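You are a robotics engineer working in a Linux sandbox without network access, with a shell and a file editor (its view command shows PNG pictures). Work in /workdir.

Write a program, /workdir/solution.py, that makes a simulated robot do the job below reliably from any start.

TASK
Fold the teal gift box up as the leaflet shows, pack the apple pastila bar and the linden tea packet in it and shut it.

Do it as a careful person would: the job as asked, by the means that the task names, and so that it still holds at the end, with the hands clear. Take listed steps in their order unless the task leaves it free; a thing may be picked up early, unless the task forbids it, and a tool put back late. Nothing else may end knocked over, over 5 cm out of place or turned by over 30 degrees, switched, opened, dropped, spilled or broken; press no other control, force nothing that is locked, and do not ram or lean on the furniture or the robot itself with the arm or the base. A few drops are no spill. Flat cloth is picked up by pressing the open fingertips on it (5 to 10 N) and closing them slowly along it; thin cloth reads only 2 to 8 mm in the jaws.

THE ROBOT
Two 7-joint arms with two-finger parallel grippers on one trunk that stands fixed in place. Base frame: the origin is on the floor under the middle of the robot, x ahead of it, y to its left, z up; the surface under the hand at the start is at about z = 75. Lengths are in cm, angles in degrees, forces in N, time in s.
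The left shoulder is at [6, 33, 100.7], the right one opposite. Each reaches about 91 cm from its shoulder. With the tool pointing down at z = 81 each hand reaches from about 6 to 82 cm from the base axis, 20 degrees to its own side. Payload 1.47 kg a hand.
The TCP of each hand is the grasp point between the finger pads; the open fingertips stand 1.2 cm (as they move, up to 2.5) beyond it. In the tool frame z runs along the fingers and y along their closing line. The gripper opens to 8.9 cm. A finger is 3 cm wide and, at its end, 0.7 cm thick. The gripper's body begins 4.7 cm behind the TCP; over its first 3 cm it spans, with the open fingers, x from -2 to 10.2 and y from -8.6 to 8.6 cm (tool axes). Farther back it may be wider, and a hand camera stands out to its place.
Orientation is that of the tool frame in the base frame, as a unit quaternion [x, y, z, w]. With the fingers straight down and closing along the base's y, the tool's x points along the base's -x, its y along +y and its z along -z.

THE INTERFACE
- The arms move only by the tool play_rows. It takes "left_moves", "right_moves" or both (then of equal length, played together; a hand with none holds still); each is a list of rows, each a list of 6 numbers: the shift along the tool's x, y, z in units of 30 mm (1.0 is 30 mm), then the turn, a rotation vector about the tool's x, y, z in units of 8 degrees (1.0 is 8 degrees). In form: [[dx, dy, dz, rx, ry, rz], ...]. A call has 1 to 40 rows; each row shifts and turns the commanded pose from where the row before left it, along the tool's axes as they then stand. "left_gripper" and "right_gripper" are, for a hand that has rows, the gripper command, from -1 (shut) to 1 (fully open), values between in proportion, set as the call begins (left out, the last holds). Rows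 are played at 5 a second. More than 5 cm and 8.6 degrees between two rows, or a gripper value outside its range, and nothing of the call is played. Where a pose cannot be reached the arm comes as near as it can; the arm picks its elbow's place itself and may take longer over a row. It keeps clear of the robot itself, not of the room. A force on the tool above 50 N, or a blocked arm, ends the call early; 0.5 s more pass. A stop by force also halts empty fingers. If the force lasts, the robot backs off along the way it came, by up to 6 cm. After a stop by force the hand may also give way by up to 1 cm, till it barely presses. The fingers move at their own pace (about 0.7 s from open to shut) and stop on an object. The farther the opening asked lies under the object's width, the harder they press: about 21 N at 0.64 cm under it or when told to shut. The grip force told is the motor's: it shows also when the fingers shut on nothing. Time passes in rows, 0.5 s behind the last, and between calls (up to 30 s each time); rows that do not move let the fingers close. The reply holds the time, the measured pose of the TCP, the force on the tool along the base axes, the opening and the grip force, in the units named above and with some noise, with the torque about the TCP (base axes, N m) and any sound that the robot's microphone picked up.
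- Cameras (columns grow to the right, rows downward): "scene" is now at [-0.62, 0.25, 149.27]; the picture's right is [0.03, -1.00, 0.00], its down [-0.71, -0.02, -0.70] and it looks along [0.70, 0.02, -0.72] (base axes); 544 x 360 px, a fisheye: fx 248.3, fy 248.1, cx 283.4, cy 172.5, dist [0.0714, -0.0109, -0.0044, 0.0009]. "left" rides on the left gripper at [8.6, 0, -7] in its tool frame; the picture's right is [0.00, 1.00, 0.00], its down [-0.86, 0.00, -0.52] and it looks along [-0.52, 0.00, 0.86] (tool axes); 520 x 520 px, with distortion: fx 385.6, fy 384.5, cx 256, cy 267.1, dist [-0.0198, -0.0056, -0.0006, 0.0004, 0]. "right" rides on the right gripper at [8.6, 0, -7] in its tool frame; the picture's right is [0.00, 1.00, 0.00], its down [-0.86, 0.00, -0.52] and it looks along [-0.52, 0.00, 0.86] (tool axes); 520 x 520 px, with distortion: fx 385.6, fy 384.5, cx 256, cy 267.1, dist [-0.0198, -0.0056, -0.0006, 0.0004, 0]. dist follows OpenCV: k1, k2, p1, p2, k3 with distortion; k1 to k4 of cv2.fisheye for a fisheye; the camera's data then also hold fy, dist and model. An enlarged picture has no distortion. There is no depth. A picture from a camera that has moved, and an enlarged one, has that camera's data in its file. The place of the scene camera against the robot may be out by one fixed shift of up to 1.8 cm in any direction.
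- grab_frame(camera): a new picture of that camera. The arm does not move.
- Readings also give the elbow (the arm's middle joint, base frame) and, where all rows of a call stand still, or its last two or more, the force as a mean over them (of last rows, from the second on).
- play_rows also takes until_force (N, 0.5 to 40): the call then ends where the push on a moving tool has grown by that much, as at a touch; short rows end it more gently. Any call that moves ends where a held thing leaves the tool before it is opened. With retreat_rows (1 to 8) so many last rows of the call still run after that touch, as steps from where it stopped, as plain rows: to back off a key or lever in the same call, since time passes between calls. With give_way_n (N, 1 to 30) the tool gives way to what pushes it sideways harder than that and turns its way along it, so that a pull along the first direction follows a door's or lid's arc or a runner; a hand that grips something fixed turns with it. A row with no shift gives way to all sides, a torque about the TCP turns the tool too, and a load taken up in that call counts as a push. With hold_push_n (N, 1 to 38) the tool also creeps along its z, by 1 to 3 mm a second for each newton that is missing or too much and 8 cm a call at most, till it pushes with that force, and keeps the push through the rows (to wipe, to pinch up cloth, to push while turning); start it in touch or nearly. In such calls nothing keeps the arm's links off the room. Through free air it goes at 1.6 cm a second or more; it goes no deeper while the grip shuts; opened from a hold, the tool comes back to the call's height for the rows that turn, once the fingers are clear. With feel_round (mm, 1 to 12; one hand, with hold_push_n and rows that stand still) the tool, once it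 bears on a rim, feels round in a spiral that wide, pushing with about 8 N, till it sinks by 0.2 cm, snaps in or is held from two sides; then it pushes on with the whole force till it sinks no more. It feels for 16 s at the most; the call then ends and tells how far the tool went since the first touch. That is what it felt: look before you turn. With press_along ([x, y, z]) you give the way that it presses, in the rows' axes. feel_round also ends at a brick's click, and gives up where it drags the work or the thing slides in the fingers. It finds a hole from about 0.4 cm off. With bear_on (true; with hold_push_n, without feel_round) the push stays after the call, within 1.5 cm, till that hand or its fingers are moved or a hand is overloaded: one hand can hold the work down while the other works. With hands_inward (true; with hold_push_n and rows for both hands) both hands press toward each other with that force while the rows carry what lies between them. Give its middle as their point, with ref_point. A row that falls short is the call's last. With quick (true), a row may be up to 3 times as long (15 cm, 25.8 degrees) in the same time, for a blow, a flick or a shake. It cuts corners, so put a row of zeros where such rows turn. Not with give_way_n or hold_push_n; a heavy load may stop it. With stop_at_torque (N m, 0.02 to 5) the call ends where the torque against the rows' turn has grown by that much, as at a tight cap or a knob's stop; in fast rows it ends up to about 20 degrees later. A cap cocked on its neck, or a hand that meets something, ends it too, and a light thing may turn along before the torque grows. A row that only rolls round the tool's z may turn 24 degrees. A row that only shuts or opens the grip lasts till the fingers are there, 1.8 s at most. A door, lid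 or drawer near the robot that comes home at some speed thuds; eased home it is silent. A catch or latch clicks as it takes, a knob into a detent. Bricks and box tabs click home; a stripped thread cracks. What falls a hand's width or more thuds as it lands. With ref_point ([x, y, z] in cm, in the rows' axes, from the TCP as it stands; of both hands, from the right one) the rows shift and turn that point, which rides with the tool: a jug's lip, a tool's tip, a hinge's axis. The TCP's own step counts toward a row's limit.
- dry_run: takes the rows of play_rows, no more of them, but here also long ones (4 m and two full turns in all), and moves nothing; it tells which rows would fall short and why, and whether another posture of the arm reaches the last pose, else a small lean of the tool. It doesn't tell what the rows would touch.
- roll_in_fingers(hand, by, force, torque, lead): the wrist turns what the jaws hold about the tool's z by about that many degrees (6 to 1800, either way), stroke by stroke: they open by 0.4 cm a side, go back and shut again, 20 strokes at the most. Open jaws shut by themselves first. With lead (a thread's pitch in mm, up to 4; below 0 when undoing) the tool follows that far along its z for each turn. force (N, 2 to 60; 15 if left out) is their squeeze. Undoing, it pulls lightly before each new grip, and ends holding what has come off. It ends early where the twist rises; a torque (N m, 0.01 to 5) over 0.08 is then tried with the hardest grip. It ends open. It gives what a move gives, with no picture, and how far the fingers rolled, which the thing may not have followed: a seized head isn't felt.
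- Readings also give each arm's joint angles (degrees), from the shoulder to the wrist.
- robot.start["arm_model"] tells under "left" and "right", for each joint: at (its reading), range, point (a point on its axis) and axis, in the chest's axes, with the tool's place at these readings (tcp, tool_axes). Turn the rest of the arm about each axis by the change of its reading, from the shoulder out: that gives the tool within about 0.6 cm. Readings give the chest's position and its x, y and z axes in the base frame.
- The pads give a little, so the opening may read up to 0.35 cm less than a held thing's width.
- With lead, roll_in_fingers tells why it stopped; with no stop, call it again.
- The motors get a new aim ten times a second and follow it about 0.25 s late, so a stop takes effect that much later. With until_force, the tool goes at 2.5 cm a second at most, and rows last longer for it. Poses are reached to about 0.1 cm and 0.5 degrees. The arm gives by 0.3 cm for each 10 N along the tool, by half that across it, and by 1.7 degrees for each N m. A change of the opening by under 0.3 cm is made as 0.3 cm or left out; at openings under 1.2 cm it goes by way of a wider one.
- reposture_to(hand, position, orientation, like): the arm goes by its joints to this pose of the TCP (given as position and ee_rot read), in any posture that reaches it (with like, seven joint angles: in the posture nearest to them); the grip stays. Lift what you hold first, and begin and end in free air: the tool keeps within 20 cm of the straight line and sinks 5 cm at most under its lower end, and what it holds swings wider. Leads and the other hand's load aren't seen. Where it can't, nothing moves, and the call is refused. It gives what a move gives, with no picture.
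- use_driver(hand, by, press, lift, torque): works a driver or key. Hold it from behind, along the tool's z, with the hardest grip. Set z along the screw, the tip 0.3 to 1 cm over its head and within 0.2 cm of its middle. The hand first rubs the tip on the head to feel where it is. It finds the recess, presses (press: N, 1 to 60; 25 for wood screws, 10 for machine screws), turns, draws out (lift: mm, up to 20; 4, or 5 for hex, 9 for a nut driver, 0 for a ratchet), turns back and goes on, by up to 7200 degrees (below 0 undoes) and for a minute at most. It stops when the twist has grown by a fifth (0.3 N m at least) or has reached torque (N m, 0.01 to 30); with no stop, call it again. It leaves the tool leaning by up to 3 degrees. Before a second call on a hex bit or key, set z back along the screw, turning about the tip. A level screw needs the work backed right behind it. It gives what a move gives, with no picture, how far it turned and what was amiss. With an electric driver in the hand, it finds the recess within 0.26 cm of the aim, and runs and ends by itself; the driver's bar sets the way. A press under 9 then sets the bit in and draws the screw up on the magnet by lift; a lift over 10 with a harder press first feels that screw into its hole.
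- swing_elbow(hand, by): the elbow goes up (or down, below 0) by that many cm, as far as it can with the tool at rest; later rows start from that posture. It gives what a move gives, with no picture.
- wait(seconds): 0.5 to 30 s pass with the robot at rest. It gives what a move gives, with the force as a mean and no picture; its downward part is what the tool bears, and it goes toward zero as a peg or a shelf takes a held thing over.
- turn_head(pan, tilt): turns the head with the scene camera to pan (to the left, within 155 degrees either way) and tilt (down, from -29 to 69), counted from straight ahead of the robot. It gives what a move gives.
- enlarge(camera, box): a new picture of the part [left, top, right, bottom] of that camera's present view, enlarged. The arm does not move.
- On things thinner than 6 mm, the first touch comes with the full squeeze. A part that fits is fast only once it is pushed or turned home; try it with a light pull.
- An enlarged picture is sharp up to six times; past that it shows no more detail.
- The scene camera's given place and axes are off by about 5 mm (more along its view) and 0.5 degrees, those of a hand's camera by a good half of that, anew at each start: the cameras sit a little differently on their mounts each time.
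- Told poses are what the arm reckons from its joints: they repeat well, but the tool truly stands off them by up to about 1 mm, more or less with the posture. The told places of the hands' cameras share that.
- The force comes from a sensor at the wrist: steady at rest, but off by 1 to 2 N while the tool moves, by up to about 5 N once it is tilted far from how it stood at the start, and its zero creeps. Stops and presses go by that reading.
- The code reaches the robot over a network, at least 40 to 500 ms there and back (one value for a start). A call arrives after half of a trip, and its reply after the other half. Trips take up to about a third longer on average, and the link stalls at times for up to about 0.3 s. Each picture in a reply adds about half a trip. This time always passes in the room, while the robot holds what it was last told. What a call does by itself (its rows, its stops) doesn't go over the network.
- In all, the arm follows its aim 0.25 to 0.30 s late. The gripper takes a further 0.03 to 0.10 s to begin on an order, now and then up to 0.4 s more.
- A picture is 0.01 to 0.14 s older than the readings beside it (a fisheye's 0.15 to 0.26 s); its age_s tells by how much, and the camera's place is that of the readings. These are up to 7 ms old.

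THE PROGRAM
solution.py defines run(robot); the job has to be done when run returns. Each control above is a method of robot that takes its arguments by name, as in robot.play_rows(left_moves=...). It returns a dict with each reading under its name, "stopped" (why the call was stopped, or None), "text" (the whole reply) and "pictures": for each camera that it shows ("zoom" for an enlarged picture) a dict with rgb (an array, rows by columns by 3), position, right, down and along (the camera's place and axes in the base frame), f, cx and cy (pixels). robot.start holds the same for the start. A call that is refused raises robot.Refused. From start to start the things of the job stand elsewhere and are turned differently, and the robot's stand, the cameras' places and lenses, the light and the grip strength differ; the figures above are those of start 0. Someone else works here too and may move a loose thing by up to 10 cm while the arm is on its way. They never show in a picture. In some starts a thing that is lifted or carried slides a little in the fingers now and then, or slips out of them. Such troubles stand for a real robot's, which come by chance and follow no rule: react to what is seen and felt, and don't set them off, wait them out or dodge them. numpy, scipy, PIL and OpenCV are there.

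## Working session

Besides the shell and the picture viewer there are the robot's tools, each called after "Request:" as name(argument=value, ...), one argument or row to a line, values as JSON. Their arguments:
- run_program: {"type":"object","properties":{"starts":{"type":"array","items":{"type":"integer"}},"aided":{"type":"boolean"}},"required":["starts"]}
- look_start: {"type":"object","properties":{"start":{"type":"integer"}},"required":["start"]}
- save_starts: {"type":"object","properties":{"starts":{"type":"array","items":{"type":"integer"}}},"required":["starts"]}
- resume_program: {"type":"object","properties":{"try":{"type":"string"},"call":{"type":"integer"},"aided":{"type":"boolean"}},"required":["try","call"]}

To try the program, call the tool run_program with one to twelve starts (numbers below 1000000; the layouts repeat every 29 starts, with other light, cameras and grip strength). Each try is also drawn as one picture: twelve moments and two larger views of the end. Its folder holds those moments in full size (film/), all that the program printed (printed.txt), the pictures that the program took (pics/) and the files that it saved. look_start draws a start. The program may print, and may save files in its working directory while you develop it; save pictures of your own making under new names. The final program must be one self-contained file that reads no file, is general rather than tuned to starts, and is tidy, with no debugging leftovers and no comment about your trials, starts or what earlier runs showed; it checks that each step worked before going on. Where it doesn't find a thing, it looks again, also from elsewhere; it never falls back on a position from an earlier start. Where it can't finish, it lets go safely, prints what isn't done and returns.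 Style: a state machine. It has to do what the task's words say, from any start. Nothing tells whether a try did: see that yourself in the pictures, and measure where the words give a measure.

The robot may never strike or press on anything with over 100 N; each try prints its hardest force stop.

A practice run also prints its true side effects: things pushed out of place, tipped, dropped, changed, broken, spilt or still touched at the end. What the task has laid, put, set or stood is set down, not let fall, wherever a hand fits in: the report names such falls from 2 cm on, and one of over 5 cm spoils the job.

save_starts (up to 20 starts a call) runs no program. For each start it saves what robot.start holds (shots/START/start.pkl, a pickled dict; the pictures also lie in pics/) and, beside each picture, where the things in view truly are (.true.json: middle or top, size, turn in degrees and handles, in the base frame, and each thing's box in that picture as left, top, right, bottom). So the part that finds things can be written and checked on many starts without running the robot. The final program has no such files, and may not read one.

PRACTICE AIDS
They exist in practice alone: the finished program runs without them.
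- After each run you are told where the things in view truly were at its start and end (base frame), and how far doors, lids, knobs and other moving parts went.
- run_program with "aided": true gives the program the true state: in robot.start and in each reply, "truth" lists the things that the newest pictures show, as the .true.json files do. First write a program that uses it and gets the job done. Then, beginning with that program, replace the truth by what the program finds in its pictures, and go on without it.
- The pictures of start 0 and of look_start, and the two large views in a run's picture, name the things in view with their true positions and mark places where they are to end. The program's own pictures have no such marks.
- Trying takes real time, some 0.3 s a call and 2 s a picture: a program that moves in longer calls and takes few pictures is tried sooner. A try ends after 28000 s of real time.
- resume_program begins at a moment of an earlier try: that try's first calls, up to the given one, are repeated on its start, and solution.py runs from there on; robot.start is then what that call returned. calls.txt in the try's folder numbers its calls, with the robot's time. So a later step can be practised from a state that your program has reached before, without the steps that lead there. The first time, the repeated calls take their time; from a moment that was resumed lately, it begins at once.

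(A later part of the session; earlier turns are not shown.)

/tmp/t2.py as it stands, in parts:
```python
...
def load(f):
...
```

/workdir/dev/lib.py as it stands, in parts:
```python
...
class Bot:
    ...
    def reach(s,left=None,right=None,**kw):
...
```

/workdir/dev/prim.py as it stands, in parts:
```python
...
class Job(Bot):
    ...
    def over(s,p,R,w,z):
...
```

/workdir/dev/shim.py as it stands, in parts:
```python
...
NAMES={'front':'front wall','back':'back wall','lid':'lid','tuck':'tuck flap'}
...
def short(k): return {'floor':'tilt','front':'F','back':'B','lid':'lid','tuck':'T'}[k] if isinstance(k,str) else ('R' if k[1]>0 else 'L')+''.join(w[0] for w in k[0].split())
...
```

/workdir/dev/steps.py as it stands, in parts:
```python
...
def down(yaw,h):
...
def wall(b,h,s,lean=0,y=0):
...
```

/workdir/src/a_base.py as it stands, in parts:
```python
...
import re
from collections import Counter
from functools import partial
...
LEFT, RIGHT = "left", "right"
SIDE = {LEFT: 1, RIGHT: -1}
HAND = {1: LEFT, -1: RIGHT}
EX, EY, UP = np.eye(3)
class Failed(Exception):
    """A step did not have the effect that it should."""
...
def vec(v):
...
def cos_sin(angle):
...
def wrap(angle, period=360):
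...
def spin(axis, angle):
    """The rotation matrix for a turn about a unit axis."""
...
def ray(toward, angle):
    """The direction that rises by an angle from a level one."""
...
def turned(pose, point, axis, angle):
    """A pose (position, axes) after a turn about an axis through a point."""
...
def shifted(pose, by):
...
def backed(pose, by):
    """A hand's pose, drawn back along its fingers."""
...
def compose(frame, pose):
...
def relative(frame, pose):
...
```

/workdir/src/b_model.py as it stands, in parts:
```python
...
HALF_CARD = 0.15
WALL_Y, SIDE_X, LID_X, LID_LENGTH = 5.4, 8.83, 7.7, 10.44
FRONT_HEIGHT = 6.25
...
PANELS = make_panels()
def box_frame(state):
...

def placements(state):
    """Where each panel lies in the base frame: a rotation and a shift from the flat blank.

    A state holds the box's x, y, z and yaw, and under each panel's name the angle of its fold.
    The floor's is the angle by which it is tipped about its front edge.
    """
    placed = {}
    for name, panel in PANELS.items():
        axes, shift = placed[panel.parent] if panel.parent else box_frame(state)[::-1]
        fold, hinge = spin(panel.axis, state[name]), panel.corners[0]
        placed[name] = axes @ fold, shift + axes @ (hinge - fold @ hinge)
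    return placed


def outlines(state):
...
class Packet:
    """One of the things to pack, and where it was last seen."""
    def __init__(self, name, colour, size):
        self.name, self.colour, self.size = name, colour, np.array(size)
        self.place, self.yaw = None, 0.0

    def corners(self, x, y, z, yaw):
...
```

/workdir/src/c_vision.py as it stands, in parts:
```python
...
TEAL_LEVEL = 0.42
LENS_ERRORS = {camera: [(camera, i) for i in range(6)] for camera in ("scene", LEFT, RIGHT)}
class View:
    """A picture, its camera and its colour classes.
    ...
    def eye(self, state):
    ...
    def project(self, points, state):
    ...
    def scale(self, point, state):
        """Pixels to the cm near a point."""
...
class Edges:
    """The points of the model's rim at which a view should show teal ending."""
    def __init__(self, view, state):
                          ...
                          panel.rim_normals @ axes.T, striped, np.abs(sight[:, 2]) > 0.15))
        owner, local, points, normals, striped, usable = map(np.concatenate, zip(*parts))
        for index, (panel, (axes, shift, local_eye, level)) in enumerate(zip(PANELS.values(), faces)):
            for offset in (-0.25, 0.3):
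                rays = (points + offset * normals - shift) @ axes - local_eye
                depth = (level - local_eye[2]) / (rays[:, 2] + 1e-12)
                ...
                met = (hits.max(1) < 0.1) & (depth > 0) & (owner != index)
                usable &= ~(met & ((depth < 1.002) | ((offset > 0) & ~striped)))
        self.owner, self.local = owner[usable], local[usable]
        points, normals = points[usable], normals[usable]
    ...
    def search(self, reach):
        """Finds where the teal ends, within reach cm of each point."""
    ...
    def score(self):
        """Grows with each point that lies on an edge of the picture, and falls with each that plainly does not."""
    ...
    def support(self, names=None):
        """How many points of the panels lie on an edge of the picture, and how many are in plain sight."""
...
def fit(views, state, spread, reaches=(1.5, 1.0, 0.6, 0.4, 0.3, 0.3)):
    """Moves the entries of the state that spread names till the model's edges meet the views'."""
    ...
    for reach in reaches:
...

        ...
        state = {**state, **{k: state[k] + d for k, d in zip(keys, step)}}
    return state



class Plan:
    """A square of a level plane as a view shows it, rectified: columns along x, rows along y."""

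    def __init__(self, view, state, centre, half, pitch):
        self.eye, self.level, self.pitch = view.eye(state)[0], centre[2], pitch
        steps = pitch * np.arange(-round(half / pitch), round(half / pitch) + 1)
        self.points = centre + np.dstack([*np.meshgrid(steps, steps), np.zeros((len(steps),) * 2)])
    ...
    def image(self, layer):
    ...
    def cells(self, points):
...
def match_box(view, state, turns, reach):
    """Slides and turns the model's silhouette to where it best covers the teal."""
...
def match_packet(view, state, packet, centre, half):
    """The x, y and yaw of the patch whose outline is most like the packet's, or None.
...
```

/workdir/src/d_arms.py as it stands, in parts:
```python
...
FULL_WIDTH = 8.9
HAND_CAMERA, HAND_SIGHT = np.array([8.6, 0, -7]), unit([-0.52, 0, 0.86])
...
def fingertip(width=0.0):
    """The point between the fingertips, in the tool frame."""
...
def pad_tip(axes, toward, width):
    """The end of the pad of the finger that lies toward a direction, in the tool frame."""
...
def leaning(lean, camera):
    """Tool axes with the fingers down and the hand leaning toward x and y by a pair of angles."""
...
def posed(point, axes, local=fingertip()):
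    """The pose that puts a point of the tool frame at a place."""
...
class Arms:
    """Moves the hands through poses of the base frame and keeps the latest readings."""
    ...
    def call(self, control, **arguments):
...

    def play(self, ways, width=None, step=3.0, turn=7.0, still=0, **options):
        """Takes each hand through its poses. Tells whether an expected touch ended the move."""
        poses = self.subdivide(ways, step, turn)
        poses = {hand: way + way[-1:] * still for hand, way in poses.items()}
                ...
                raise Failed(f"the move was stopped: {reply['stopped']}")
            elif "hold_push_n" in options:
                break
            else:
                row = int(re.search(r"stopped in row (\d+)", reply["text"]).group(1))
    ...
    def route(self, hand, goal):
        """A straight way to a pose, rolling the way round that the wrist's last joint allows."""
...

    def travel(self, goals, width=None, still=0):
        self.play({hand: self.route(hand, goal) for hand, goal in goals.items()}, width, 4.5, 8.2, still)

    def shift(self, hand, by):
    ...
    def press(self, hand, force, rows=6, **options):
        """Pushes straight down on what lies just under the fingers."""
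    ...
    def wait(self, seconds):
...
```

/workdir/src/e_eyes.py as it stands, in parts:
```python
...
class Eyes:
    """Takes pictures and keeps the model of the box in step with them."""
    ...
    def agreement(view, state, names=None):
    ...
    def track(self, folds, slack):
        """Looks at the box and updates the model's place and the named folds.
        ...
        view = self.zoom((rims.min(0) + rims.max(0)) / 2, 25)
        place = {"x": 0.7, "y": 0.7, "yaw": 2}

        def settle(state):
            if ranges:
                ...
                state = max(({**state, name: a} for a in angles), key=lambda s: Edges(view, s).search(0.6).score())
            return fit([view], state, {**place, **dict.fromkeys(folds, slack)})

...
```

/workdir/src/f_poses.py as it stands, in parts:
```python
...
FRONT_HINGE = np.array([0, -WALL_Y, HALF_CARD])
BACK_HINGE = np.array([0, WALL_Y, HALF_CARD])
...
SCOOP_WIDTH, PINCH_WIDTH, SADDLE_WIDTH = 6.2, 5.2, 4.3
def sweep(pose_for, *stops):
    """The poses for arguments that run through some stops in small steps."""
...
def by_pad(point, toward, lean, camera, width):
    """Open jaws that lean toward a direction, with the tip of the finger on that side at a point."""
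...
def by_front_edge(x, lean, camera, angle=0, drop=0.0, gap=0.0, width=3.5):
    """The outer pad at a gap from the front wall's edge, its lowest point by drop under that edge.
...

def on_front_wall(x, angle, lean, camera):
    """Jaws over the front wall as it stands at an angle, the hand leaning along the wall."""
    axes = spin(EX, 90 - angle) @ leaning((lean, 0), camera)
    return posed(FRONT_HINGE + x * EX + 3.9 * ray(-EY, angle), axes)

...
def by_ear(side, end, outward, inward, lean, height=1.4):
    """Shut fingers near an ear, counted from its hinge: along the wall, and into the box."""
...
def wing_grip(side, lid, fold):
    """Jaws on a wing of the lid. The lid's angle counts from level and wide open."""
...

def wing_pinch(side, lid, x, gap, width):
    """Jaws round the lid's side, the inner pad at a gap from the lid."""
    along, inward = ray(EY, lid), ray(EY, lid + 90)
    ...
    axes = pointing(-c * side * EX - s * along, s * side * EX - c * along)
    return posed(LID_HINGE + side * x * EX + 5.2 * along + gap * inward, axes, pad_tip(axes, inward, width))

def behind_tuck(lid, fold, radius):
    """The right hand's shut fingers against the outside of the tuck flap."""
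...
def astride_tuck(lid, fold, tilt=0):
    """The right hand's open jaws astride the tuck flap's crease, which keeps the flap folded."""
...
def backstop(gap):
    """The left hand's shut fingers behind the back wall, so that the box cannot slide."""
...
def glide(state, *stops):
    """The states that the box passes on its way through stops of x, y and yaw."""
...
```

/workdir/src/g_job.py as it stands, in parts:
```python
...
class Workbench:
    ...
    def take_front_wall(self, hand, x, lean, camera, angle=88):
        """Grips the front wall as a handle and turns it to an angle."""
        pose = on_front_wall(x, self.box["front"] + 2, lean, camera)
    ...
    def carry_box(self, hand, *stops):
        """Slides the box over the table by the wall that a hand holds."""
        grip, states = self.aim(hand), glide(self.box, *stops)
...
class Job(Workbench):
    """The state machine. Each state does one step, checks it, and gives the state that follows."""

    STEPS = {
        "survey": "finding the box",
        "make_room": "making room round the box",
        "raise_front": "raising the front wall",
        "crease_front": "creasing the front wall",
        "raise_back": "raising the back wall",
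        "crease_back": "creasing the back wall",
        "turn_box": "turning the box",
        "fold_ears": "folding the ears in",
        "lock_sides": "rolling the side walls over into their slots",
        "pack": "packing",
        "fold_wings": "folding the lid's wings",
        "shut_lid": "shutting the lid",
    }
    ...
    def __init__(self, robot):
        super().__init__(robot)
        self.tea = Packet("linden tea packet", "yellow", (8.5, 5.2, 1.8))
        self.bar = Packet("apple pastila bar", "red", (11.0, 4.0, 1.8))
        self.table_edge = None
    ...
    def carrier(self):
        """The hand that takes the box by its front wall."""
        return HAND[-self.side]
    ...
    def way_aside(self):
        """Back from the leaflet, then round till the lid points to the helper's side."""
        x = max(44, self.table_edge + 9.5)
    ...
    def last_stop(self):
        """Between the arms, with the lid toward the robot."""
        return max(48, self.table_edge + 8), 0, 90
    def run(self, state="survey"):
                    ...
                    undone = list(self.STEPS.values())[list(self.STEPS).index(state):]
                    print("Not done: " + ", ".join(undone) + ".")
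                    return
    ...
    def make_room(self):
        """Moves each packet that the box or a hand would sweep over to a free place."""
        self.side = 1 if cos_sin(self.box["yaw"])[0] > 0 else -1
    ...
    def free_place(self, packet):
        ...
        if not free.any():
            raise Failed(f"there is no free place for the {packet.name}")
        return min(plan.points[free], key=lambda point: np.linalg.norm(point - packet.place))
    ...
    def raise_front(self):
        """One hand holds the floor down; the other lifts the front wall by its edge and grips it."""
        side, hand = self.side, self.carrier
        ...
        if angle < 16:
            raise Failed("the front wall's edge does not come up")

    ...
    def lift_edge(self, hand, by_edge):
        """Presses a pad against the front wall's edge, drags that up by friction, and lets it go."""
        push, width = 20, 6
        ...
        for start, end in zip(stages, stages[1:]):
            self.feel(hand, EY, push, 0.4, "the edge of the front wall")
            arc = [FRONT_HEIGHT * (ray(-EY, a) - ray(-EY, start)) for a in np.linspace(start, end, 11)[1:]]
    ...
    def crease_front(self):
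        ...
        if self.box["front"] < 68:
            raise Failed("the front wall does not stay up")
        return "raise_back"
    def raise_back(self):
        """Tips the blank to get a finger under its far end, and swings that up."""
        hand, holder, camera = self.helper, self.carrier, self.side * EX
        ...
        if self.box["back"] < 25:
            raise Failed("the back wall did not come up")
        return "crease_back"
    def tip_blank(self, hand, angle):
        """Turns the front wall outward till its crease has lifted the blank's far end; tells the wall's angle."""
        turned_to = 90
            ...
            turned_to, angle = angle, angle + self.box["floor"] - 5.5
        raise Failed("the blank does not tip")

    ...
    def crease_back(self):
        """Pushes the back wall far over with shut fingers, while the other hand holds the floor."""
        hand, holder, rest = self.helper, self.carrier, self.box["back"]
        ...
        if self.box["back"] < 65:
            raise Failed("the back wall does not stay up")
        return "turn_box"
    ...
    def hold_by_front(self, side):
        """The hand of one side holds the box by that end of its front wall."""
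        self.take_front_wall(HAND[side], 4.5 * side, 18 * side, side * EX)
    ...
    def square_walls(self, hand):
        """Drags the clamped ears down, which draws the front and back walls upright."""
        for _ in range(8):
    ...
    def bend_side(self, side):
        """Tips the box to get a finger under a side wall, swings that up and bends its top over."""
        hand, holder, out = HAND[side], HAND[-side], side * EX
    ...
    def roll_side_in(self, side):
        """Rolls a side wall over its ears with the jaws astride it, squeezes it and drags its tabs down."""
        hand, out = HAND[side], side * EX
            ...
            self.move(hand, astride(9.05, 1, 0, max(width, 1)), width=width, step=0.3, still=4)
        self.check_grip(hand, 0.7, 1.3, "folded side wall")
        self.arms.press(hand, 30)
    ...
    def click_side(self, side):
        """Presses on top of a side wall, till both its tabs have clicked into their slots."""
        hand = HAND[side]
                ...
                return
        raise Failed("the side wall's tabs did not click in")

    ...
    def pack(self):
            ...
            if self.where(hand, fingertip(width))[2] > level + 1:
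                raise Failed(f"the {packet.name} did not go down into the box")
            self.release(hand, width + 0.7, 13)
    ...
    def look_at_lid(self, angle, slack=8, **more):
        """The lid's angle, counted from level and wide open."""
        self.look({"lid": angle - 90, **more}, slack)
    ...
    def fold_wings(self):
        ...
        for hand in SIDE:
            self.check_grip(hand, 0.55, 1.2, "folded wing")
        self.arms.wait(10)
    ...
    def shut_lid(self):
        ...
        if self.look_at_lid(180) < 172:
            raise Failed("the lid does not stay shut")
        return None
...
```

```bash
cd /workdir; cat /tmp/t4.py; cat /tmp/t3.py; ls -la runs/*/looks.pkl; ls runs/072_start19 runs/072_start19/pics | head -80; cat runs/072_start15/printed.txt
```

```text
import sys,json,glob,time; sys.path.insert(0,'/workdir/dev')
from shim import *
ims=[]
def overlay(v,st,S=1.5):
    e=Edges(v,st).search(.4); im=cv2.resize(np.uint8(v.rgb[...,::-1]),None,fx=S,fy=S,interpolation=cv2.INTER_CUBIC)
    for p,f,g,u in zip(e.pixels,e.found,e.gap,e.unhidden):
        cv2.circle(im,tuple(int(round((c+.5)*S-.5)) for c in p),2,(0,255,0) if f and abs(g)<.2*e.scale else (0,0,255) if u else (255,0,255),-1)
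    return im
for run in('071_start5','072_start2','072_start15'):
    L=pickle.load(open(f'runs/{run}/looks.pkl','rb'))
    for n,pic,prior,(folds,slack),res,T in L[-4:]:
        v=View(pic); print(run,n,'true',{short(k) if k in NAMES else k:round(float(x),1) for k,x in T.items() if k in('x','y','yaw','tilt','back','lid','tuck',('wing',1))},'prior',round(prior['x'],2),round(prior['y'],2),round(prior['yaw']%360,1))
        for name,sp in (('cur',{'lid':slack}),('stiff',{'lid':1}),('tilt',{'lid':slack,'floor':2})):
            st=fit([v],{**prior,**{k:np.median(a) for k,a in folds.items()}},{'x':.7,'y':.7,'yaw':2,**sp})
            print('   ',name,f"{st['x']-T['x']:.2f} {st['y']-T['y']:.2f} {wrap(st['yaw']-T['yaw']):.1f} lid {st['lid']:.1f} fl {st['floor']:.1f} a{Eyes.agreement(v,st):.2f}",end='')
        print()
        if run=='072_start2' and n!=L[-4][0]: im=overlay(v,res); h=im.shape[0]; ims.append(im[h//5:-h//5,h//5:-h//5])
cv2.imwrite('pics/m.png',np.hstack([cv2.resize(i,(500,500)) for i in ims]))
import sys,json,glob,time; sys.path.insert(0,'/workdir/dev')
from shim import *
ims=[]
for run in('072_start2','072_start15','072_start19'):
    L=pickle.load(open(f'runs/{run}/looks.pkl','rb'))
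    for n,pic,prior,(folds,slack),res,T in L[12:17]:
        v=View(pic); out=[]
        for k in [(a,s) for a in('front ear','back ear') for s in(1,-1)]:
            sc=[Edges(v,{**res,k:a}).search(.6).score() for a in (-8,30,60,89)]
            sup=Edges(v,{**res,k:-8}).search(.4).support([k])
            out.append(f"{short(k)}{T.get(k,999):.0f}:{np.round(np.array(sc[:3])-sc[3]).astype(int)}{sup[0]}/{sup[1]}")
        print(n,*out)
        if run=='072_start2': ims.append(pic['rgb'][...,::-1])
cv2.imwrite('pics/m.png',np.hstack([cv2.resize(i,(420,420)) for i in ims[::2]]))
-rw-r--r-- 1 agent agent  2667868 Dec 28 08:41 runs/060_start5/looks.pkl
-rw-r--r-- 1 agent agent  2667932 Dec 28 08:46 runs/061_start5/looks.pkl
-rw-r--r-- 1 agent agent  2667932 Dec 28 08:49 runs/062_start5/looks.pkl
-rw-r--r-- 1 agent agent  1778850 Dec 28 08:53 runs/063_start5/looks.pkl
-rw-r--r-- 1 agent agent  4446267 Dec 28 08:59 runs/064_start5/looks.pkl
-rw-r--r-- 1 agent agent  8891902 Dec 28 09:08 runs/065_start5/looks.pkl
-rw-r--r-- 1 agent agent  8891947 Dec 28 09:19 runs/066_start5/looks.pkl
-rw-r--r-- 1 agent agent  8891958 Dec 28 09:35 runs/067_start5/looks.pkl
-rw-r--r-- 1 agent agent   889902 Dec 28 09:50 runs/068_start5/looks.pkl
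-rw-r--r-- 1 agent agent   889909 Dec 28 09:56 runs/069_start5/looks.pkl
-rw-r--r-- 1 agent agent  8889830 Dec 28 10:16 runs/071_start5/looks.pkl
-rw-r--r-- 1 agent agent 23115790 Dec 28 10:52 runs/072_start15/looks.pkl
-rw-r--r-- 1 agent agent 18671455 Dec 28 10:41 runs/072_start19/looks.pkl
-rw-r--r-- 1 agent agent 23115754 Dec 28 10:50 runs/072_start2/looks.pkl
runs/072_start19:
calls.txt
film
film.png
job_000_survey.pkl
job_013_make_room.pkl
job_027_raise_front.pkl
job_058_crease_front.pkl
job_065_raise_back.pkl
job_083_crease_back.pkl
job_093_turn_box.pkl
job_102_fold_ears.pkl
job_142_lock_sides.pkl
job_210_pack.pkl
looks.pkl
main.py
pics
printed.txt
solution.py

runs/072_start19/pics:
000_left.json
000_left.png
000_right.json
000_right.png
000_scene.json
000_scene.png
005_scene.json
005_scene.png
006_zoom.json
006_zoom.png
008_right.json
008_right.png
011_right.json
011_right.png
013_right.json
013_right.png
016_zoom.json
016_zoom.png
017_zoom.json
017_zoom.png
018_zoom.json
018_zoom.png
019_zoom.json
019_zoom.png
021_left.json
021_left.png
034_zoom.json
034_zoom.png
037_zoom.json
037_zoom.png
060_zoom.json
060_zoom.png
072_zoom.json
072_zoom.png
075_zoom.json
075_zoom.png
083_zoom.json
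083_zoom.png
088_zoom.json
088_zoom.png
092_zoom.json
092_zoom.png
105_zoom.json
105_zoom.png
118_zoom.json
118_zoom.png
123_zoom.json
123_zoom.png
128_zoom.json
128_zoom.png
135_zoom.json
135_zoom.png
151_zoom.json
151_zoom.png
158_zoom.json
158_zoom.png
174_zoom.json
174_zoom.png
179_zoom.json

#0 survey t0: 
#13 make_room t28: w5.17 w5.17 w4.01 w4.01 
#38 raise_front t74: <39 a0.98 e0.04,-0.23,-0.5> <41 a0.96 e0.09,-0.23,0.0> <62 a0.90 e0.09,-0.22,-0.2> w0.29 <71 a0.94 e0.09,-0.21,-0.1> 
#72 crease_front t150: <73 a0.82 e0.21,-0.05,-0.1> <79 a0.81 e0.20,-0.07,-0.2 Lfe-8/-17> 
#79 raise_back t172: w0.29 <84 a0.85 e0.19,-0.12,-0.1> <87 a0.87 e0.10,0.00,-0.3 tilt5.8/6> <97 a0.87 e0.17,-0.12,0.0> 
#97 crease_back t215: [105 stop: stopped in row 3 (left hand): the held thing left the tool; the comman] <107 a0.87 e0.23,-0.06,0.1 Lbe-8/-11> 
#107 turn_box t254: w0.29 <112 a0.49 e0.24,0.42,-0.6 F84/88> <116 a0.70 e0.08,0.19,0.0 B81/75> 
#116 fold_ears t273: w0.29 <122 a0.67 e0.09,0.20,-0.2> <136 a0.69 e0.10,0.23,-0.2 Lbe89/91> w0.32 <142 a0.64 e0.07,0.19,-0.1> <156 a0.69 e0.08,0.19,-0.2 Rfe89/86> 
#156 lock_sides t374: w0.29 <161 a0.59 e0.08,0.19,-0.2> w0.91 [184 heard click, click] <192 a0.66 e0.20,0.27,0.2> w0.32 <198 a0.54 e0.23,-0.16,-0.1 tilt0.0/3> w0.91 [221 heard click, click] <223 a0.58 e0.18,0.16,-0.1> 
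#224 pack t522: <225 a0.65 e0.15,0.18,-0.1> w5.17 w5.17 w5.17 <239 a0.63 e0.16,0.15,-0.2> w4.01 w4.01 w4.01 
#252 fold_wings t594: <253 a0.62 e-0.06,0.14,-0.1> w0.29 w0.32 <261 a0.76 e-0.01,0.19,-0.4 lid-21/-24> w0.8 w0.8 
#268 shut_lid t643: <269 a0.81 e0.01,0.11,1.3 lid25/22> [286 stop: stopped in row 7 (right hand): the held thing left the tool; the comma] <295 a0.68 e-0.04,0.69,-0.5> The box is folded, packed and shut.
real 2037s
```

```bash
cd /workdir; python - <<'E'
import re
p='src/c_vision.py'; s=open(p).read()
old="""                usable &= ~(met & ((depth < 1.002) | ((offset > 0) & ~striped)))"""
new="""                usable &= ~(met & (depth < 0.996 if offset < 0 else (depth < 1.002) | ~striped))"""
assert old in s; open(p,'w').write(s.replace(old,new))
E
cat > /tmp/t5.py <<'E'
import sys,json,glob,time; sys.path.insert(0,'/workdir/dev')
from shim import *
def overlay(v,st,S=1.5):
    e=Edges(v,st).search(.4); im=cv2.resize(np.uint8(v.rgb[...,::-1]),None,fx=S,fy=S,interpolation=cv2.INTER_CUBIC)
    for p,f,g,u in zip(e.pixels,e.found,e.gap,e.unhidden):
        cv2.circle(im,tuple(int(round((c+.5)*S-.5)) for c in p),2,(0,255,0) if f and abs(g)<.2*e.scale else (0,0,255) if u else (255,0,255),-1)
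    return im
class FakeEyes(Eyes):
    def __init__(s,v,b): s.v=v; s.box=dict(b)
    def zoom(s,*a): return s.v
def err(st,T):
    e=spin(UP,T['yaw'])[:2,:2].T@[st['x']-T['x'],st['y']-T['y']]
    return f"e{e[0]:.2f},{e[1]:.2f},{wrap(st['yaw']-T['yaw']):.1f}"
if __name__=='__main__':
  ims=[]
  for run in sys.argv[1:]:
    L=pickle.load(open(f'runs/{run}/looks.pkl','rb'))
    for n,pic,prior,(folds,slack),res,T in L[9:]:
        v=View(pic); e=FakeEyes(v,prior); e.track(folds,slack); st=e.box
        print(run,n,'old',err(res,T),'new',err(st,T),f'a{Eyes.agreement(v,st):.2f}',*[f"{short(k)}{st[k]:.0f}/{T[k]:.0f}" for k in('front','back','lid') if k in T],'tilt',T['tilt'])
        if n in(116,161,223,269,295,112): im=overlay(v,st); h=im.shape[0]; ims.append(cv2.resize(im[h//8:-h//8,h//8:-h//8],(600,600)))
  if len(ims)>=6: cv2.imwrite('pics/m.png',np.vstack([np.hstack(ims[:3]),np.hstack(ims[3:6])]))
E
python /tmp/t5.py 072_start15 072_start2
```

```text
072_start15 107 old e0.23,-0.06,0.1 new e0.23,-0.06,0.1 a0.87 F86/86 B81/81 lid-27/-28 tilt 0
072_start15 112 old e0.24,0.42,-0.6 new e0.24,0.42,-0.6 a0.49 F84/88 B81/80 lid-27/-28 tilt 0
072_start15 116 old e0.08,0.19,0.0 new e0.08,0.19,0.0 a0.70 F88/88 B81/75 lid-27/-29 tilt 0
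072_start15 122 old e0.09,0.20,-0.2 new e0.09,0.20,-0.2 a0.67 F87/88 B81/74 lid-27/-29 tilt 0
072_start15 136 old e0.10,0.23,-0.2 new e0.10,0.23,-0.2 a0.69 F88/88 tilt 0
072_start15 142 old e0.07,0.19,-0.1 new e0.07,0.19,-0.1 a0.64 F87/88 B80/73 tilt 0
072_start15 156 old e0.08,0.19,-0.2 new e0.08,0.19,-0.2 a0.69 F88/88 tilt 0
072_start15 161 old e0.08,0.19,-0.2 new e0.08,0.19,-0.2 a0.59 F88/88 B80/74 lid-27/-29 tilt 0
072_start15 192 old e0.20,0.27,0.2 new e0.20,0.27,0.2 a0.66 B89/88 lid-27/-29 tilt 0
072_start15 198 old e0.23,-0.16,-0.1 new e0.23,-0.24,-0.3 a0.62 F92/91 B89/88 tilt 3
072_start15 223 old e0.18,0.16,-0.1 new e0.18,0.09,-0.1 a0.70 F90/89 lid-27/-29 tilt 0
072_start15 225 old e0.15,0.18,-0.1 new e0.16,0.14,-0.1 a0.75 tilt 0
072_start15 239 old e0.16,0.15,-0.2 new e0.17,0.11,-0.2 a0.74 tilt 0
072_start15 253 old e-0.06,0.14,-0.1 new e0.16,0.10,-0.1 a0.73 tilt 0
072_start15 261 old e-0.01,0.19,-0.4 new e-0.02,0.12,-0.4 a0.78 lid-22/-24 tilt 0
072_start15 269 old e0.01,0.11,1.3 new e0.04,0.12,0.1 a0.92 F89/90 B89/91 lid26/22 tilt 0
072_start15 295 old e-0.04,0.69,-0.5 new e0.14,0.09,-0.1 a0.61 tilt 0
072_start2 128 old e-0.01,0.06,-0.2 new e-0.01,0.06,-0.2 a0.90 F87/86 B82/82 lid-29/-29 tilt 0
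072_start2 133 old e0.05,0.44,-0.6 new e0.05,0.44,-0.6 a0.59 F85/88 B82/81 lid-29/-29 tilt 0
072_start2 137 old e-0.04,-0.05,-0.2 new e-0.04,-0.05,-0.2 a0.75 F88/88 B75/77 lid-34/-30 tilt 0
072_start2 143 old e-0.07,0.01,0.1 new e-0.07,0.01,0.1 a0.72 F88/88 B75/76 lid-34/-30 tilt 0
072_start2 157 old e-0.06,0.04,-0.2 new e-0.06,0.04,-0.2 a0.72 F89/88 tilt 0
072_start2 163 old e-0.08,0.09,-0.1 new e-0.08,0.09,-0.1 a0.73 F88/87 B74/75 tilt 0
072_start2 177 old e-0.05,0.01,-0.3 new e-0.05,0.01,-0.3 a0.78 F89/88 tilt 0
072_start2 182 old e-0.06,0.01,-0.5 new e-0.06,0.01,-0.5 a0.74 F89/88 B78/75 lid-34/-30 tilt 0
072_start2 213 old e-0.12,0.03,-0.0 new e-0.11,-0.04,-0.3 a0.83 B90/88 lid-34/-30 tilt 0
072_start2 219 old e0.02,-0.47,-0.0 new e0.02,-0.45,0.0 a0.62 F92/91 B90/88 tilt 3
072_start2 244 old e0.06,-0.04,-0.2 new e0.06,-0.10,-0.2 a0.66 F90/89 lid-34/-30 tilt 0
072_start2 246 old e0.11,0.00,0.3 new e0.12,-0.03,0.3 a0.68 tilt 0
072_start2 274 old e0.09,-0.01,0.3 new e-0.13,-0.04,0.3 a0.71 tilt 0
072_start2 300 old e-0.13,0.00,0.3 new e0.08,-0.03,0.3 a0.71 tilt 0
072_start2 308 old e0.05,0.03,-0.3 new e0.05,-0.02,-0.2 a0.69 lid-30/-26 tilt 0
072_start2 316 old e-0.03,0.32,-0.0 new e-0.04,-0.10,-0.1 a0.88 F90/89 B90/91 lid24/22 tilt 0
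072_start2 342 old e-0.13,0.56,-1.1 new e0.03,-0.05,-0.5 a0.72 tilt 0
```

View /workdir/pics/m.png

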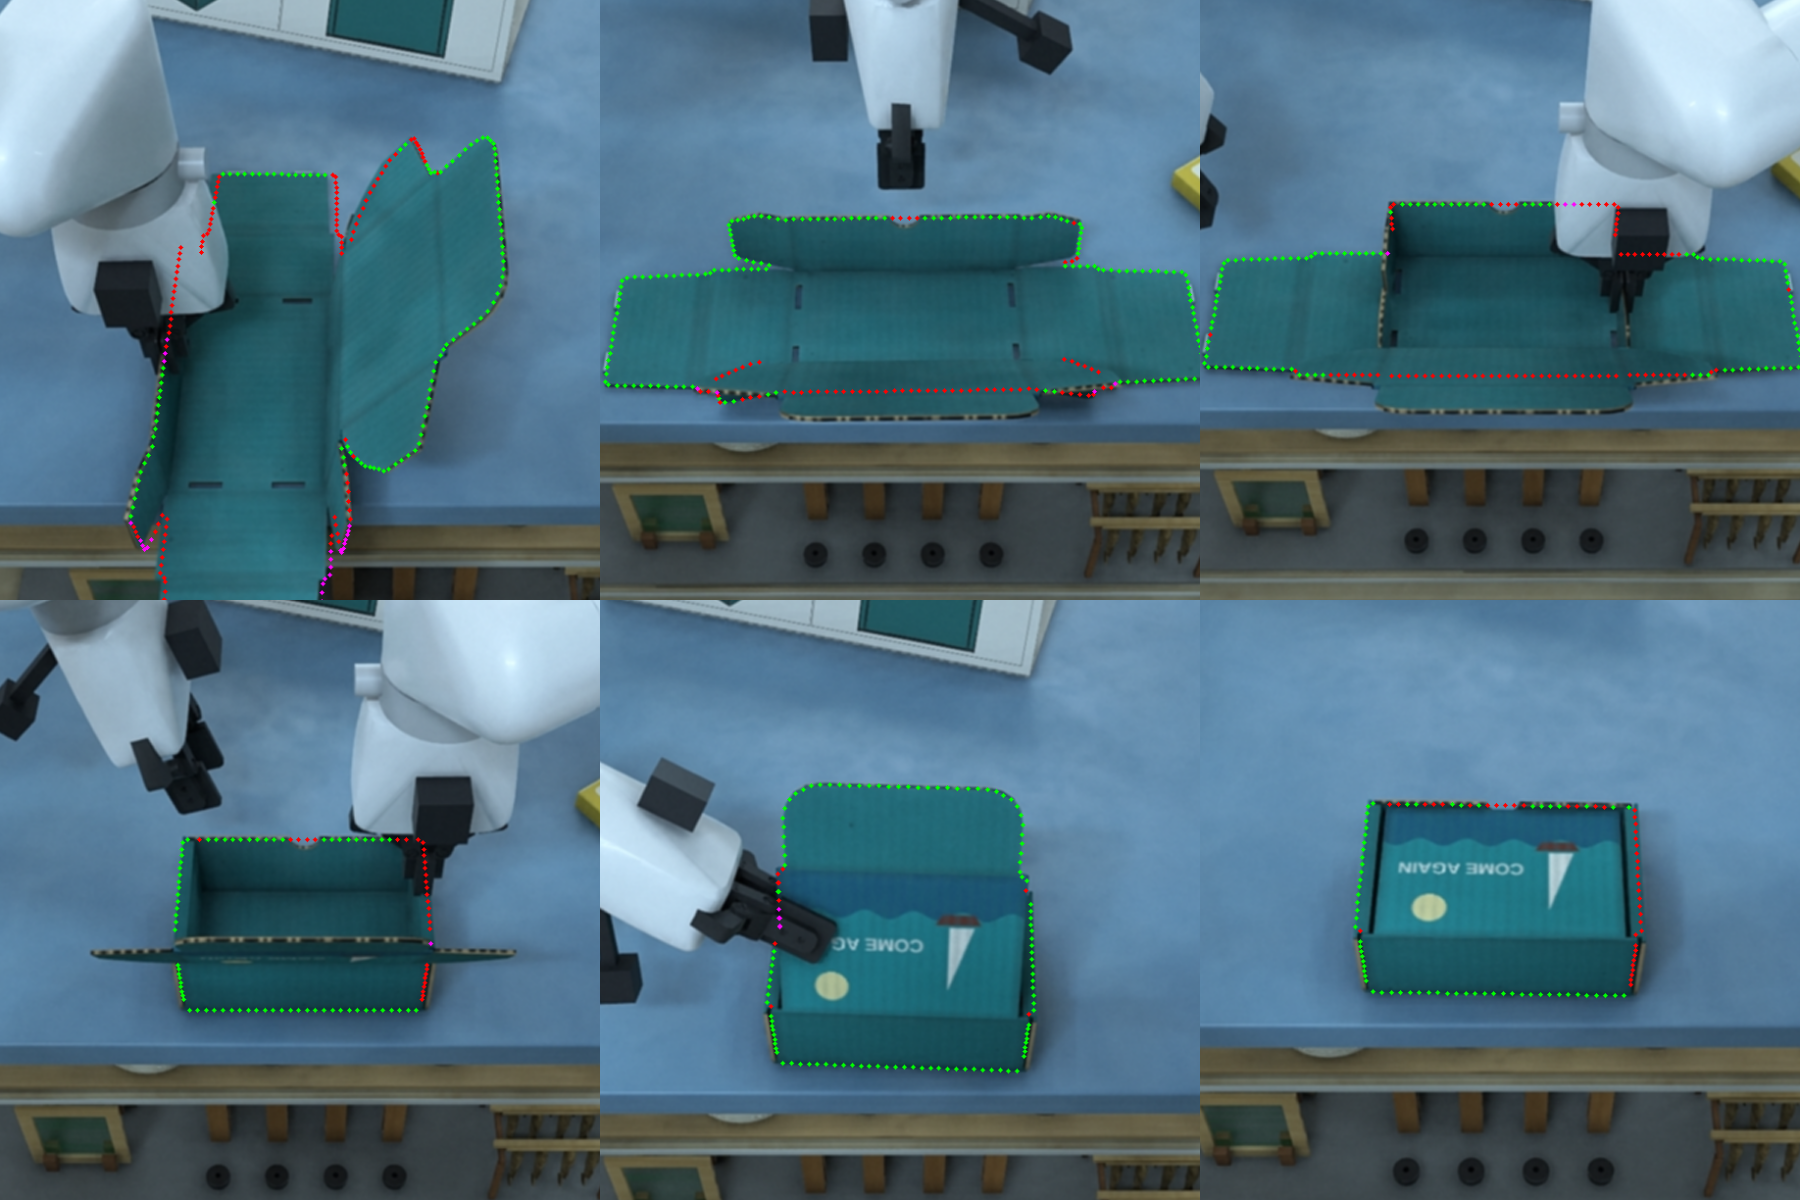

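```bash
cd /workdir; python - <<'E'
p='src/e_eyes.py'; s=open(p).read()
old="""            return fit([view], state, {**place, **dict.fromkeys(folds, slack)})"""
new="""            return fit([view], state, {**place, **springy, **dict.fromkeys(folds, slack)})"""
assert old in s; s=s.replace(old,new)
s=s.replace("""        place = {"x": 0.7, "y": 0.7, "yaw": 2}
""","""        place = {"x": 0.7, "y": 0.7, "yaw": 2}
        springy = {"back": 2, "lid": 2} if self.box["back"] > 10 else {}
""")
open(p,'w').write(s)
E
python /tmp/t5.py 072_start15 072_start2 072_start19 | cut -c5- 
```

```text
start15 107 old e0.23,-0.06,0.1 new e0.23,-0.06,0.1 a0.87 F86/86 B81/81 lid-27/-28 tilt 0
start15 112 old e0.24,0.42,-0.6 new e0.23,-0.05,0.0 a0.75 F88/88 B79/80 lid-27/-28 tilt 0
start15 116 old e0.08,0.19,0.0 new e0.08,0.19,0.0 a0.70 F88/88 B81/75 lid-27/-29 tilt 0
start15 122 old e0.09,0.20,-0.2 new e0.09,0.20,-0.2 a0.67 F87/88 B81/74 lid-27/-29 tilt 0
start15 136 old e0.10,0.23,-0.2 new e0.10,0.23,-0.2 a0.69 F88/88 tilt 0
start15 142 old e0.07,0.19,-0.1 new e0.07,0.19,-0.1 a0.64 F87/88 B80/73 tilt 0
start15 156 old e0.08,0.19,-0.2 new e0.08,0.19,-0.2 a0.69 F88/88 tilt 0
start15 161 old e0.08,0.19,-0.2 new e0.08,0.19,-0.2 a0.59 F88/88 B80/74 lid-27/-29 tilt 0
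start15 192 old e0.20,0.27,0.2 new e0.20,0.27,0.2 a0.66 B89/88 lid-27/-29 tilt 0
start15 198 old e0.23,-0.16,-0.1 new e0.23,-0.24,-0.3 a0.62 F92/91 B89/88 tilt 3
start15 223 old e0.18,0.16,-0.1 new e0.18,0.09,-0.1 a0.70 F90/89 lid-27/-29 tilt 0
start15 225 old e0.15,0.18,-0.1 new e-0.06,0.13,-0.1 a0.74 tilt 0
start15 239 old e0.16,0.15,-0.2 new e-0.05,0.11,-0.1 a0.73 tilt 0
start15 253 old e-0.06,0.14,-0.1 new e-0.06,0.10,-0.1 a0.72 tilt 0
start15 261 old e-0.01,0.19,-0.4 new e-0.02,0.12,-0.4 a0.79 lid-21/-24 tilt 0
start15 269 old e0.01,0.11,1.3 new e0.04,0.12,0.1 a0.92 F89/90 B90/91 lid25/22 tilt 0
start15 295 old e-0.04,0.69,-0.5 new e-0.07,0.08,-0.0 a0.61 tilt 0
start2 128 old e-0.01,0.06,-0.2 new e-0.01,0.06,-0.2 a0.90 F87/86 B82/82 lid-29/-29 tilt 0
start2 133 old e0.05,0.44,-0.6 new e0.01,0.01,-0.1 a0.92 F88/88 B80/81 lid-29/-29 tilt 0
start2 137 old e-0.04,-0.05,-0.2 new e-0.04,-0.05,-0.2 a0.75 F88/88 B75/77 lid-34/-30 tilt 0
start2 143 old e-0.07,0.01,0.1 new e-0.08,0.01,0.1 a0.67 F88/88 B75/76 lid-33/-30 tilt 0
start2 157 old e-0.06,0.04,-0.2 new e-0.06,0.04,-0.2 a0.72 F89/88 tilt 0
start2 163 old e-0.08,0.09,-0.1 new e-0.09,0.08,-0.1 a0.73 F88/87 B74/75 tilt 0
start2 177 old e-0.05,0.01,-0.3 new e-0.04,0.02,-0.3 a0.87 F89/88 tilt 0
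start2 182 old e-0.06,0.01,-0.5 new e-0.06,0.02,-0.5 a0.83 F89/88 B76/75 lid-30/-30 tilt 0
start2 213 old e-0.12,0.03,-0.0 new e-0.11,-0.04,-0.3 a0.83 B90/88 lid-34/-30 tilt 0
start2 219 old e0.02,-0.47,-0.0 new e0.02,-0.45,0.0 a0.62 F92/91 B90/88 tilt 3
start2 244 old e0.06,-0.04,-0.2 new e0.06,-0.10,-0.2 a0.66 F90/89 lid-34/-30 tilt 0
start2 246 old e0.11,0.00,0.3 new e-0.11,-0.03,0.4 a0.68 tilt 0
start2 274 old e0.09,-0.01,0.3 new e0.09,-0.05,0.3 a0.69 tilt 0
start2 300 old e-0.13,0.00,0.3 new e-0.13,-0.03,0.3 a0.68 tilt 0
start2 308 old e0.05,0.03,-0.3 new e0.05,-0.02,-0.2 a0.69 lid-30/-26 tilt 0
start2 316 old e-0.03,0.32,-0.0 new e-0.04,-0.10,-0.1 a0.88 F90/89 B90/91 lid24/22 tilt 0
start2 342 old e-0.13,0.56,-1.1 new e-0.18,-0.04,-0.5 a0.68 tilt 0
start19 93 old e-0.04,0.09,-0.3 new e-0.04,0.09,-0.3 a0.92 F86/86 B80/80 lid-26/-27 tilt 0
start19 98 old e-0.01,0.46,-0.8 new e-0.06,0.05,-0.3 a0.94 F88/88 B79/80 lid-26/-27 tilt 0
start19 102 old e-0.04,-0.02,-0.4 new e-0.04,-0.02,-0.4 a0.93 F87/87 B78/78 lid-26/-27 tilt 0
start19 108 old e-0.05,-0.01,-0.3 new e-0.05,-0.01,-0.3 a0.90 F88/88 B77/78 lid-26/-27 tilt 0
start19 122 old e-0.08,0.03,-0.4 new e-0.09,0.03,-0.4 a0.72 F88/88 tilt 0
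start19 128 old e-0.04,-0.06,-0.6 new e-0.04,-0.06,-0.6 a0.79 F88/88 B75/75 tilt 0
start19 142 old e-0.05,-0.03,-0.3 new e-0.05,-0.03,-0.3 a0.84 F88/88 tilt 0
start19 147 old e-0.08,-0.02,-0.2 new e-0.08,-0.02,-0.2 a0.77 F88/88 B76/76 lid-26/-27 tilt 0
start19 178 old e-0.12,-0.08,-0.6 new e-0.12,-0.08,-0.6 a0.86 B86/88 lid-25/-27 tilt 0
start19 184 old e0.13,-0.49,-0.3 new e0.13,-0.48,-0.3 a0.70 F92/91 B89/88 tilt 3
start19 209 old e0.05,-0.04,-0.2 new e0.06,-0.10,-0.2 a0.80 F90/89 lid-26/-27 tilt 0
start19 211 old e0.09,-0.03,-0.6 new e0.09,-0.06,-0.6 a0.79 tilt 0
```

```bash
cd /workdir; cp -r src dev/src_072; python - <<'E'
def sub(p,*pairs):
    s=open(p).read()
    for old,new in pairs:
        assert s.count(old)==1,(p,old,s.count(old)); s=s.replace(old,new)
    open(p,'w').write(s)
sub('src/b_model.py',
('''def placements(state):''','''def apart(state, other):
    """About how far the ends of the floor lie apart in two states."""
    shift = np.hypot(state["x"] - other["x"], state["y"] - other["y"])
    return shift + SIDE_X * np.radians(abs(wrap(state["yaw"] - other["yaw"])))


def placements(state):'''))
sub('src/c_vision.py',('''    return state



class Plan''','''    return state


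def agreement(view, state, names=None):
    """The share of the model's rim in plain sight that lies on edges of the picture."""
    on_edge, in_sight = Edges(view, state).search(0.4).support(names)
    return on_edge / max(in_sight, 40 if names is None else 10)


class Plan'''))
sub('src/d_arms.py',
('''    def play(self, ways, width=None, step=3.0, turn=7.0, still=0, **options):
        """Takes each hand through its poses. Tells whether an expected touch ended the move."""
''','''    def play(self, ways, width=None, step=3.0, turn=7.0, still=0, carrying=False, **options):
        """Takes each hand through its poses. Tells whether an expected touch ended the move.

        Card that slides off shut fingers stops a move as a lost load does; unless carrying, the move goes on.
        """
'''),
('''            elif "hold_push_n" in options:
                break
''','''            elif carrying:
                raise Failed("the load slipped out of the fingers")
            elif "hold_push_n" in options:
                break
'''),
('''    def travel(self, goals, width=None, still=0):
        self.play({hand: self.route(hand, goal) for hand, goal in goals.items()}, width, 4.5, 8.2, still)
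''','''    def travel(self, goals, width=None, **options):
        self.play({hand: self.route(hand, goal) for hand, goal in goals.items()}, width, 4.5, 8.2, **options)
'''))
sub('src/f_poses.py',
('''def on_front_wall(x, angle, lean, camera):''','''def on_front_wall(x, angle, lean, camera, height=3.9):'''),
('''3.9 * ray(-EY, angle), axes)''','''height * ray(-EY, angle), axes)'''),
('''def wing_pinch(side, lid, x, gap, width):
    """Jaws round the lid's side, the inner pad at a gap from the lid."""''','''def wing_pinch(side, radius, lid, x, gap, width):
    """Jaws round the lid's side at a radius from its hinge, the inner pad at a gap from the lid."""'''),
('''+ 5.2 * along + gap''','''+ radius * along + gap'''))
E
cat > src/e_eyes.py <<'E'


# ---------------------------------------------------------------- looking

TABLE_HEIGHT = 75.0
WORK_AREA = np.array([58.0, 0.0, TABLE_HEIGHT])
HEAD_TILT = 52
FRONT_FACE = 1.9  # by so much the table's blue front seems to lengthen its top


def parked(hand, state):
    """Where a hand waits, out of the way and out of the head's view of the work."""
    return np.array([34, 48 * SIDE[hand], state["z"] + 27]), leaning((0, 0), EX)


class Eyes:
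    """Takes pictures and keeps the model of the box."""

    def __init__(self, arms):
        self.arms, self.scene = arms, None
        self.box = dict.fromkeys([*PANELS, *sum(LENS_ERRORS.values(), []), "yaw"], 0.0)
        self.box.update(zip("xyz", WORK_AREA))

    def face(self, pan=0):
        self.arms.call("turn_head", pan=pan, tilt=HEAD_TILT)
        self.arms.wait(0.5)
        self.glance()

    def glance(self):
        self.scene = View(self.arms.call("grab_frame", camera="scene")["pictures"]["scene"])

    def zoom(self, point, half):
        """A close view from the head of what lies within half cm of a point."""
        rows, columns = self.scene.rgb.shape[:2]
        radius = min(half * self.scene.scale(point, self.box), rows / 2 - 1)
        centre = np.clip(self.scene.project(point, self.box), radius, [columns - radius, rows - radius])
        box = [int(v) for v in np.r_[centre - radius, centre + radius]]
        return View(self.arms.call("enlarge", camera="scene", box=box)["pictures"]["zoom"])

    def zoom_on(self, state, half=25):
        rims = np.concatenate(outlines(state))
        return self.zoom((rims.min(0) + rims.max(0)) / 2, half)

    def from_hand(self, hand):
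        picture = self.arms.call("grab_frame", camera=hand)["pictures"][hand]
        return View(picture, hand, self.arms.pose(hand)[1])

    def view_from_above(self, hand, target, camera=EX, lean=25, distance=46):
        """Takes a hand to where its camera looks at a point, and takes a picture."""
        axes = leaning(-lean * camera, camera)
        self.arms.travel({hand: posed(target - distance * axes @ HAND_SIGHT, axes, HAND_CAMERA)}, FULL_WIDTH, still=3)
        return self.from_hand(hand)

    def estimate(self, guess, folds, slack=8):
        """Looks at the box. Gives the state near a guess that fits best, how well it does, and the view.

        Each named fold comes with the angle that it should have, or with a range of those that it may have.
        """
        ranges = {name: angles for name, angles in folds.items() if isinstance(angles, range)}
        guess = {**guess, **{name: angle for name, angle in folds.items() if name not in ranges}}
        view, place = self.zoom_on(guess), {"x": 0.7, "y": 0.7, "yaw": 2}
        springy = {"back": 2, "lid": 2} if guess["back"] > 10 else {}

        def settle(state):
            if ranges:
                state = fit([view], state, place)
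            for name, angles in ranges.items():
                state = max(({**state, name: a} for a in angles), key=lambda s: Edges(view, s).search(0.6).score())
            state = fit([view], state, {**place, **springy, **dict.fromkeys(folds, slack)})
            return state, agreement(view, state), view

        best = settle(guess)
        if best[1] < 0.7:
            best = max(best, settle(match_box(view, best[0], range(-40, 41, 4), 12)), key=lambda found: found[1])
        return best

    def find_box(self, folds):
        """Looks for the box all over the table, and turns the head if it is not found."""
        for pan in (0, 25, -25):
            self.face(pan)
            guess = match_box(self.scene, self.box, range(0, 360, 4), 40)
            guess = fit([self.zoom_on(guess, 30)], guess, {"x": 3, "y": 3, "yaw": 5}, (2.5, 1.5, 1.0, 0.6, 0.4))
            state, share, _ = self.estimate(guess, folds)
            if share > 0.55:
                self.box = state
                if pan:
                    self.face()
                return
        raise Failed("the box is not to be seen")

    def calibrate(self, hand):
        """Sets the head's camera right by the flat blank, seen from three sides by a hand's."""
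        target = compose(box_frame(self.box), (4 * EY, np.eye(3)))[0]
        side = SIDE[hand] * EY
        views = [self.view_from_above(hand, target, camera, lean)
                 for camera, lean in ((side, 5), (EX, 25), (-side, 35))]
        self.arms.travel({hand: parked(hand, self.box)})
        head_view = self.zoom(target, 30)
        loose, reaches = {"x": 3, "y": 3, "yaw": 3}, (3, 2, 1, 0.5)
        by_head, state = fit([head_view], self.box, loose, reaches), fit(views, self.box, loose, reaches)
        if apart(by_head, self.box) > 0.8:
            raise Failed("the flat box moved while it was looked at")
        for key, error in zip("xy", LENS_ERRORS["scene"]):
            state[error] += state[key] - by_head[key]
        spread = {**loose, "z": 0.5, **dict(zip(LENS_ERRORS["scene"], [1.5] * 3 + [0.5] * 3)),
                  **dict.fromkeys(LENS_ERRORS[hand], 0.3)}
        state = fit([*views, head_view], state, spread, (1, 0.6, 0.4, 0.3, 0.3, 0.3))
        if min(agreement(view, state) for view in (*views, head_view)) < 0.6:
            raise Failed("the views of the flat box do not agree")
        self.box = state

    def on_table(self, point):
        return vec([*point[:2], self.box["z"]])

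    def map_table(self):
        """A plan of the table, and where on it nothing but the box stands."""
        self.glance()
        plan = Plan(self.scene, self.box, self.on_table(WORK_AREA), 70, 1.0)
        top = np.uint8(plan.image(np.maximum(self.scene.table, self.scene.teal > TEAL_LEVEL)) > 0.5)
        return plan, cv2.morphologyEx(top, cv2.MORPH_CLOSE, np.ones((3, 3)))

    def find_table_edge(self):
        plan, top = self.map_table()
        column, row = plan.cells(box_frame(self.box)[0])
        return self.box["x"] - np.median(top[row - 20:row + 21, column::-1].argmin(1)) + FRONT_FACE

    def find_packet(self, packet, view, centre, half):
        """Notes where a view shows a packet near a point, and at that point's level. Tells whether it does."""
        found = match_packet(view, self.box, packet, centre, half)
        if found is not None:
            packet.place, packet.yaw = vec([*found[:2], centre[2]]), found[2]
        return found is not None

    def seek_packet(self, packet):
        """Looks for a packet where it last was, then all over the table, then through the hands' cameras."""
        last = [] if packet.place is None else [self.on_table(packet.place)]
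        spots = [self.on_table(WORK_AREA + y * EY) for y in (35, -35, 0, 60, -60)]
        for spot in last + spots:
            if self.find_packet(packet, self.zoom(spot, 25), spot, 35):
                return
        for spot in last + spots[:3]:
            hand = LEFT if spot[1] > 0 else RIGHT
            found = self.find_packet(packet, self.view_from_above(hand, spot), spot, 35)
            self.arms.travel({hand: parked(hand, self.box)})
            if found:
                return
        raise Failed(f"the {packet.name} is not to be seen")
E
rm src/g_job.py
cat > src/g_bench.py <<'E'


# ---------------------------------------------------------------- moves that the steps share

OVER_WALLS = 10.0  # the height at which fingertips carry a packet over the box


class Workbench:
    """Moves round the box. Poses are in the box frame unless said otherwise."""

    def __init__(self, robot):
        self.arms = Arms(robot)
        self.eyes = Eyes(self.arms)
        self.troubles = (Failed, robot.Refused)
        self.held = {}  # the packet in a hand

    @property
    def box(self):
        return self.eyes.box

    def in_base(self, pose):
        return compose(box_frame(self.box), pose)

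    def in_box(self, points):
        origin, axes = box_frame(self.box)
        return (points - origin) @ axes

    def aim(self, hand):
        return relative(box_frame(self.box), self.arms.aim[hand])

    def where(self, hand, local=fingertip()):
        position, axes = self.arms.pose(hand)
        return self.in_box(position + axes @ local)

    def force(self, hand):
        return self.arms.force(hand) @ box_frame(self.box)[1]

    def look(self, folds=None, slack=8):
        """Brings the model in step with the box, which has to be about where it was left."""
        expected = self.box
        state, share, view = self.eyes.estimate(expected, folds or {}, slack)
        if share < 0.4:
            raise Failed("the box does not look as it should")
        self.eyes.box = state
        if apart(state, expected) > 3:
            raise Failed("the box is not where it was left")
        return view

    def move(self, hand, *way, **options):
        return self.arms.play({hand: [self.in_base(pose) for pose in way]}, **options)

    def move_both(self, way, **options):
        """Moves both hands, each along the way that a function gives for its side."""
        self.arms.play({hand: [self.in_base(pose) for pose in way(s)] for hand, s in SIDE.items()}, **options)

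    def travel(self, hand, pose, width=None, **options):
        self.arms.travel({hand: self.in_base(pose)}, width, **options)

    def roll(self, hand, point, axis, angle, **options):
        """Turns a hand, with what it holds, about an axis."""
        steps = np.linspace(0, angle, int(abs(angle) / 6) + 2)[1:]
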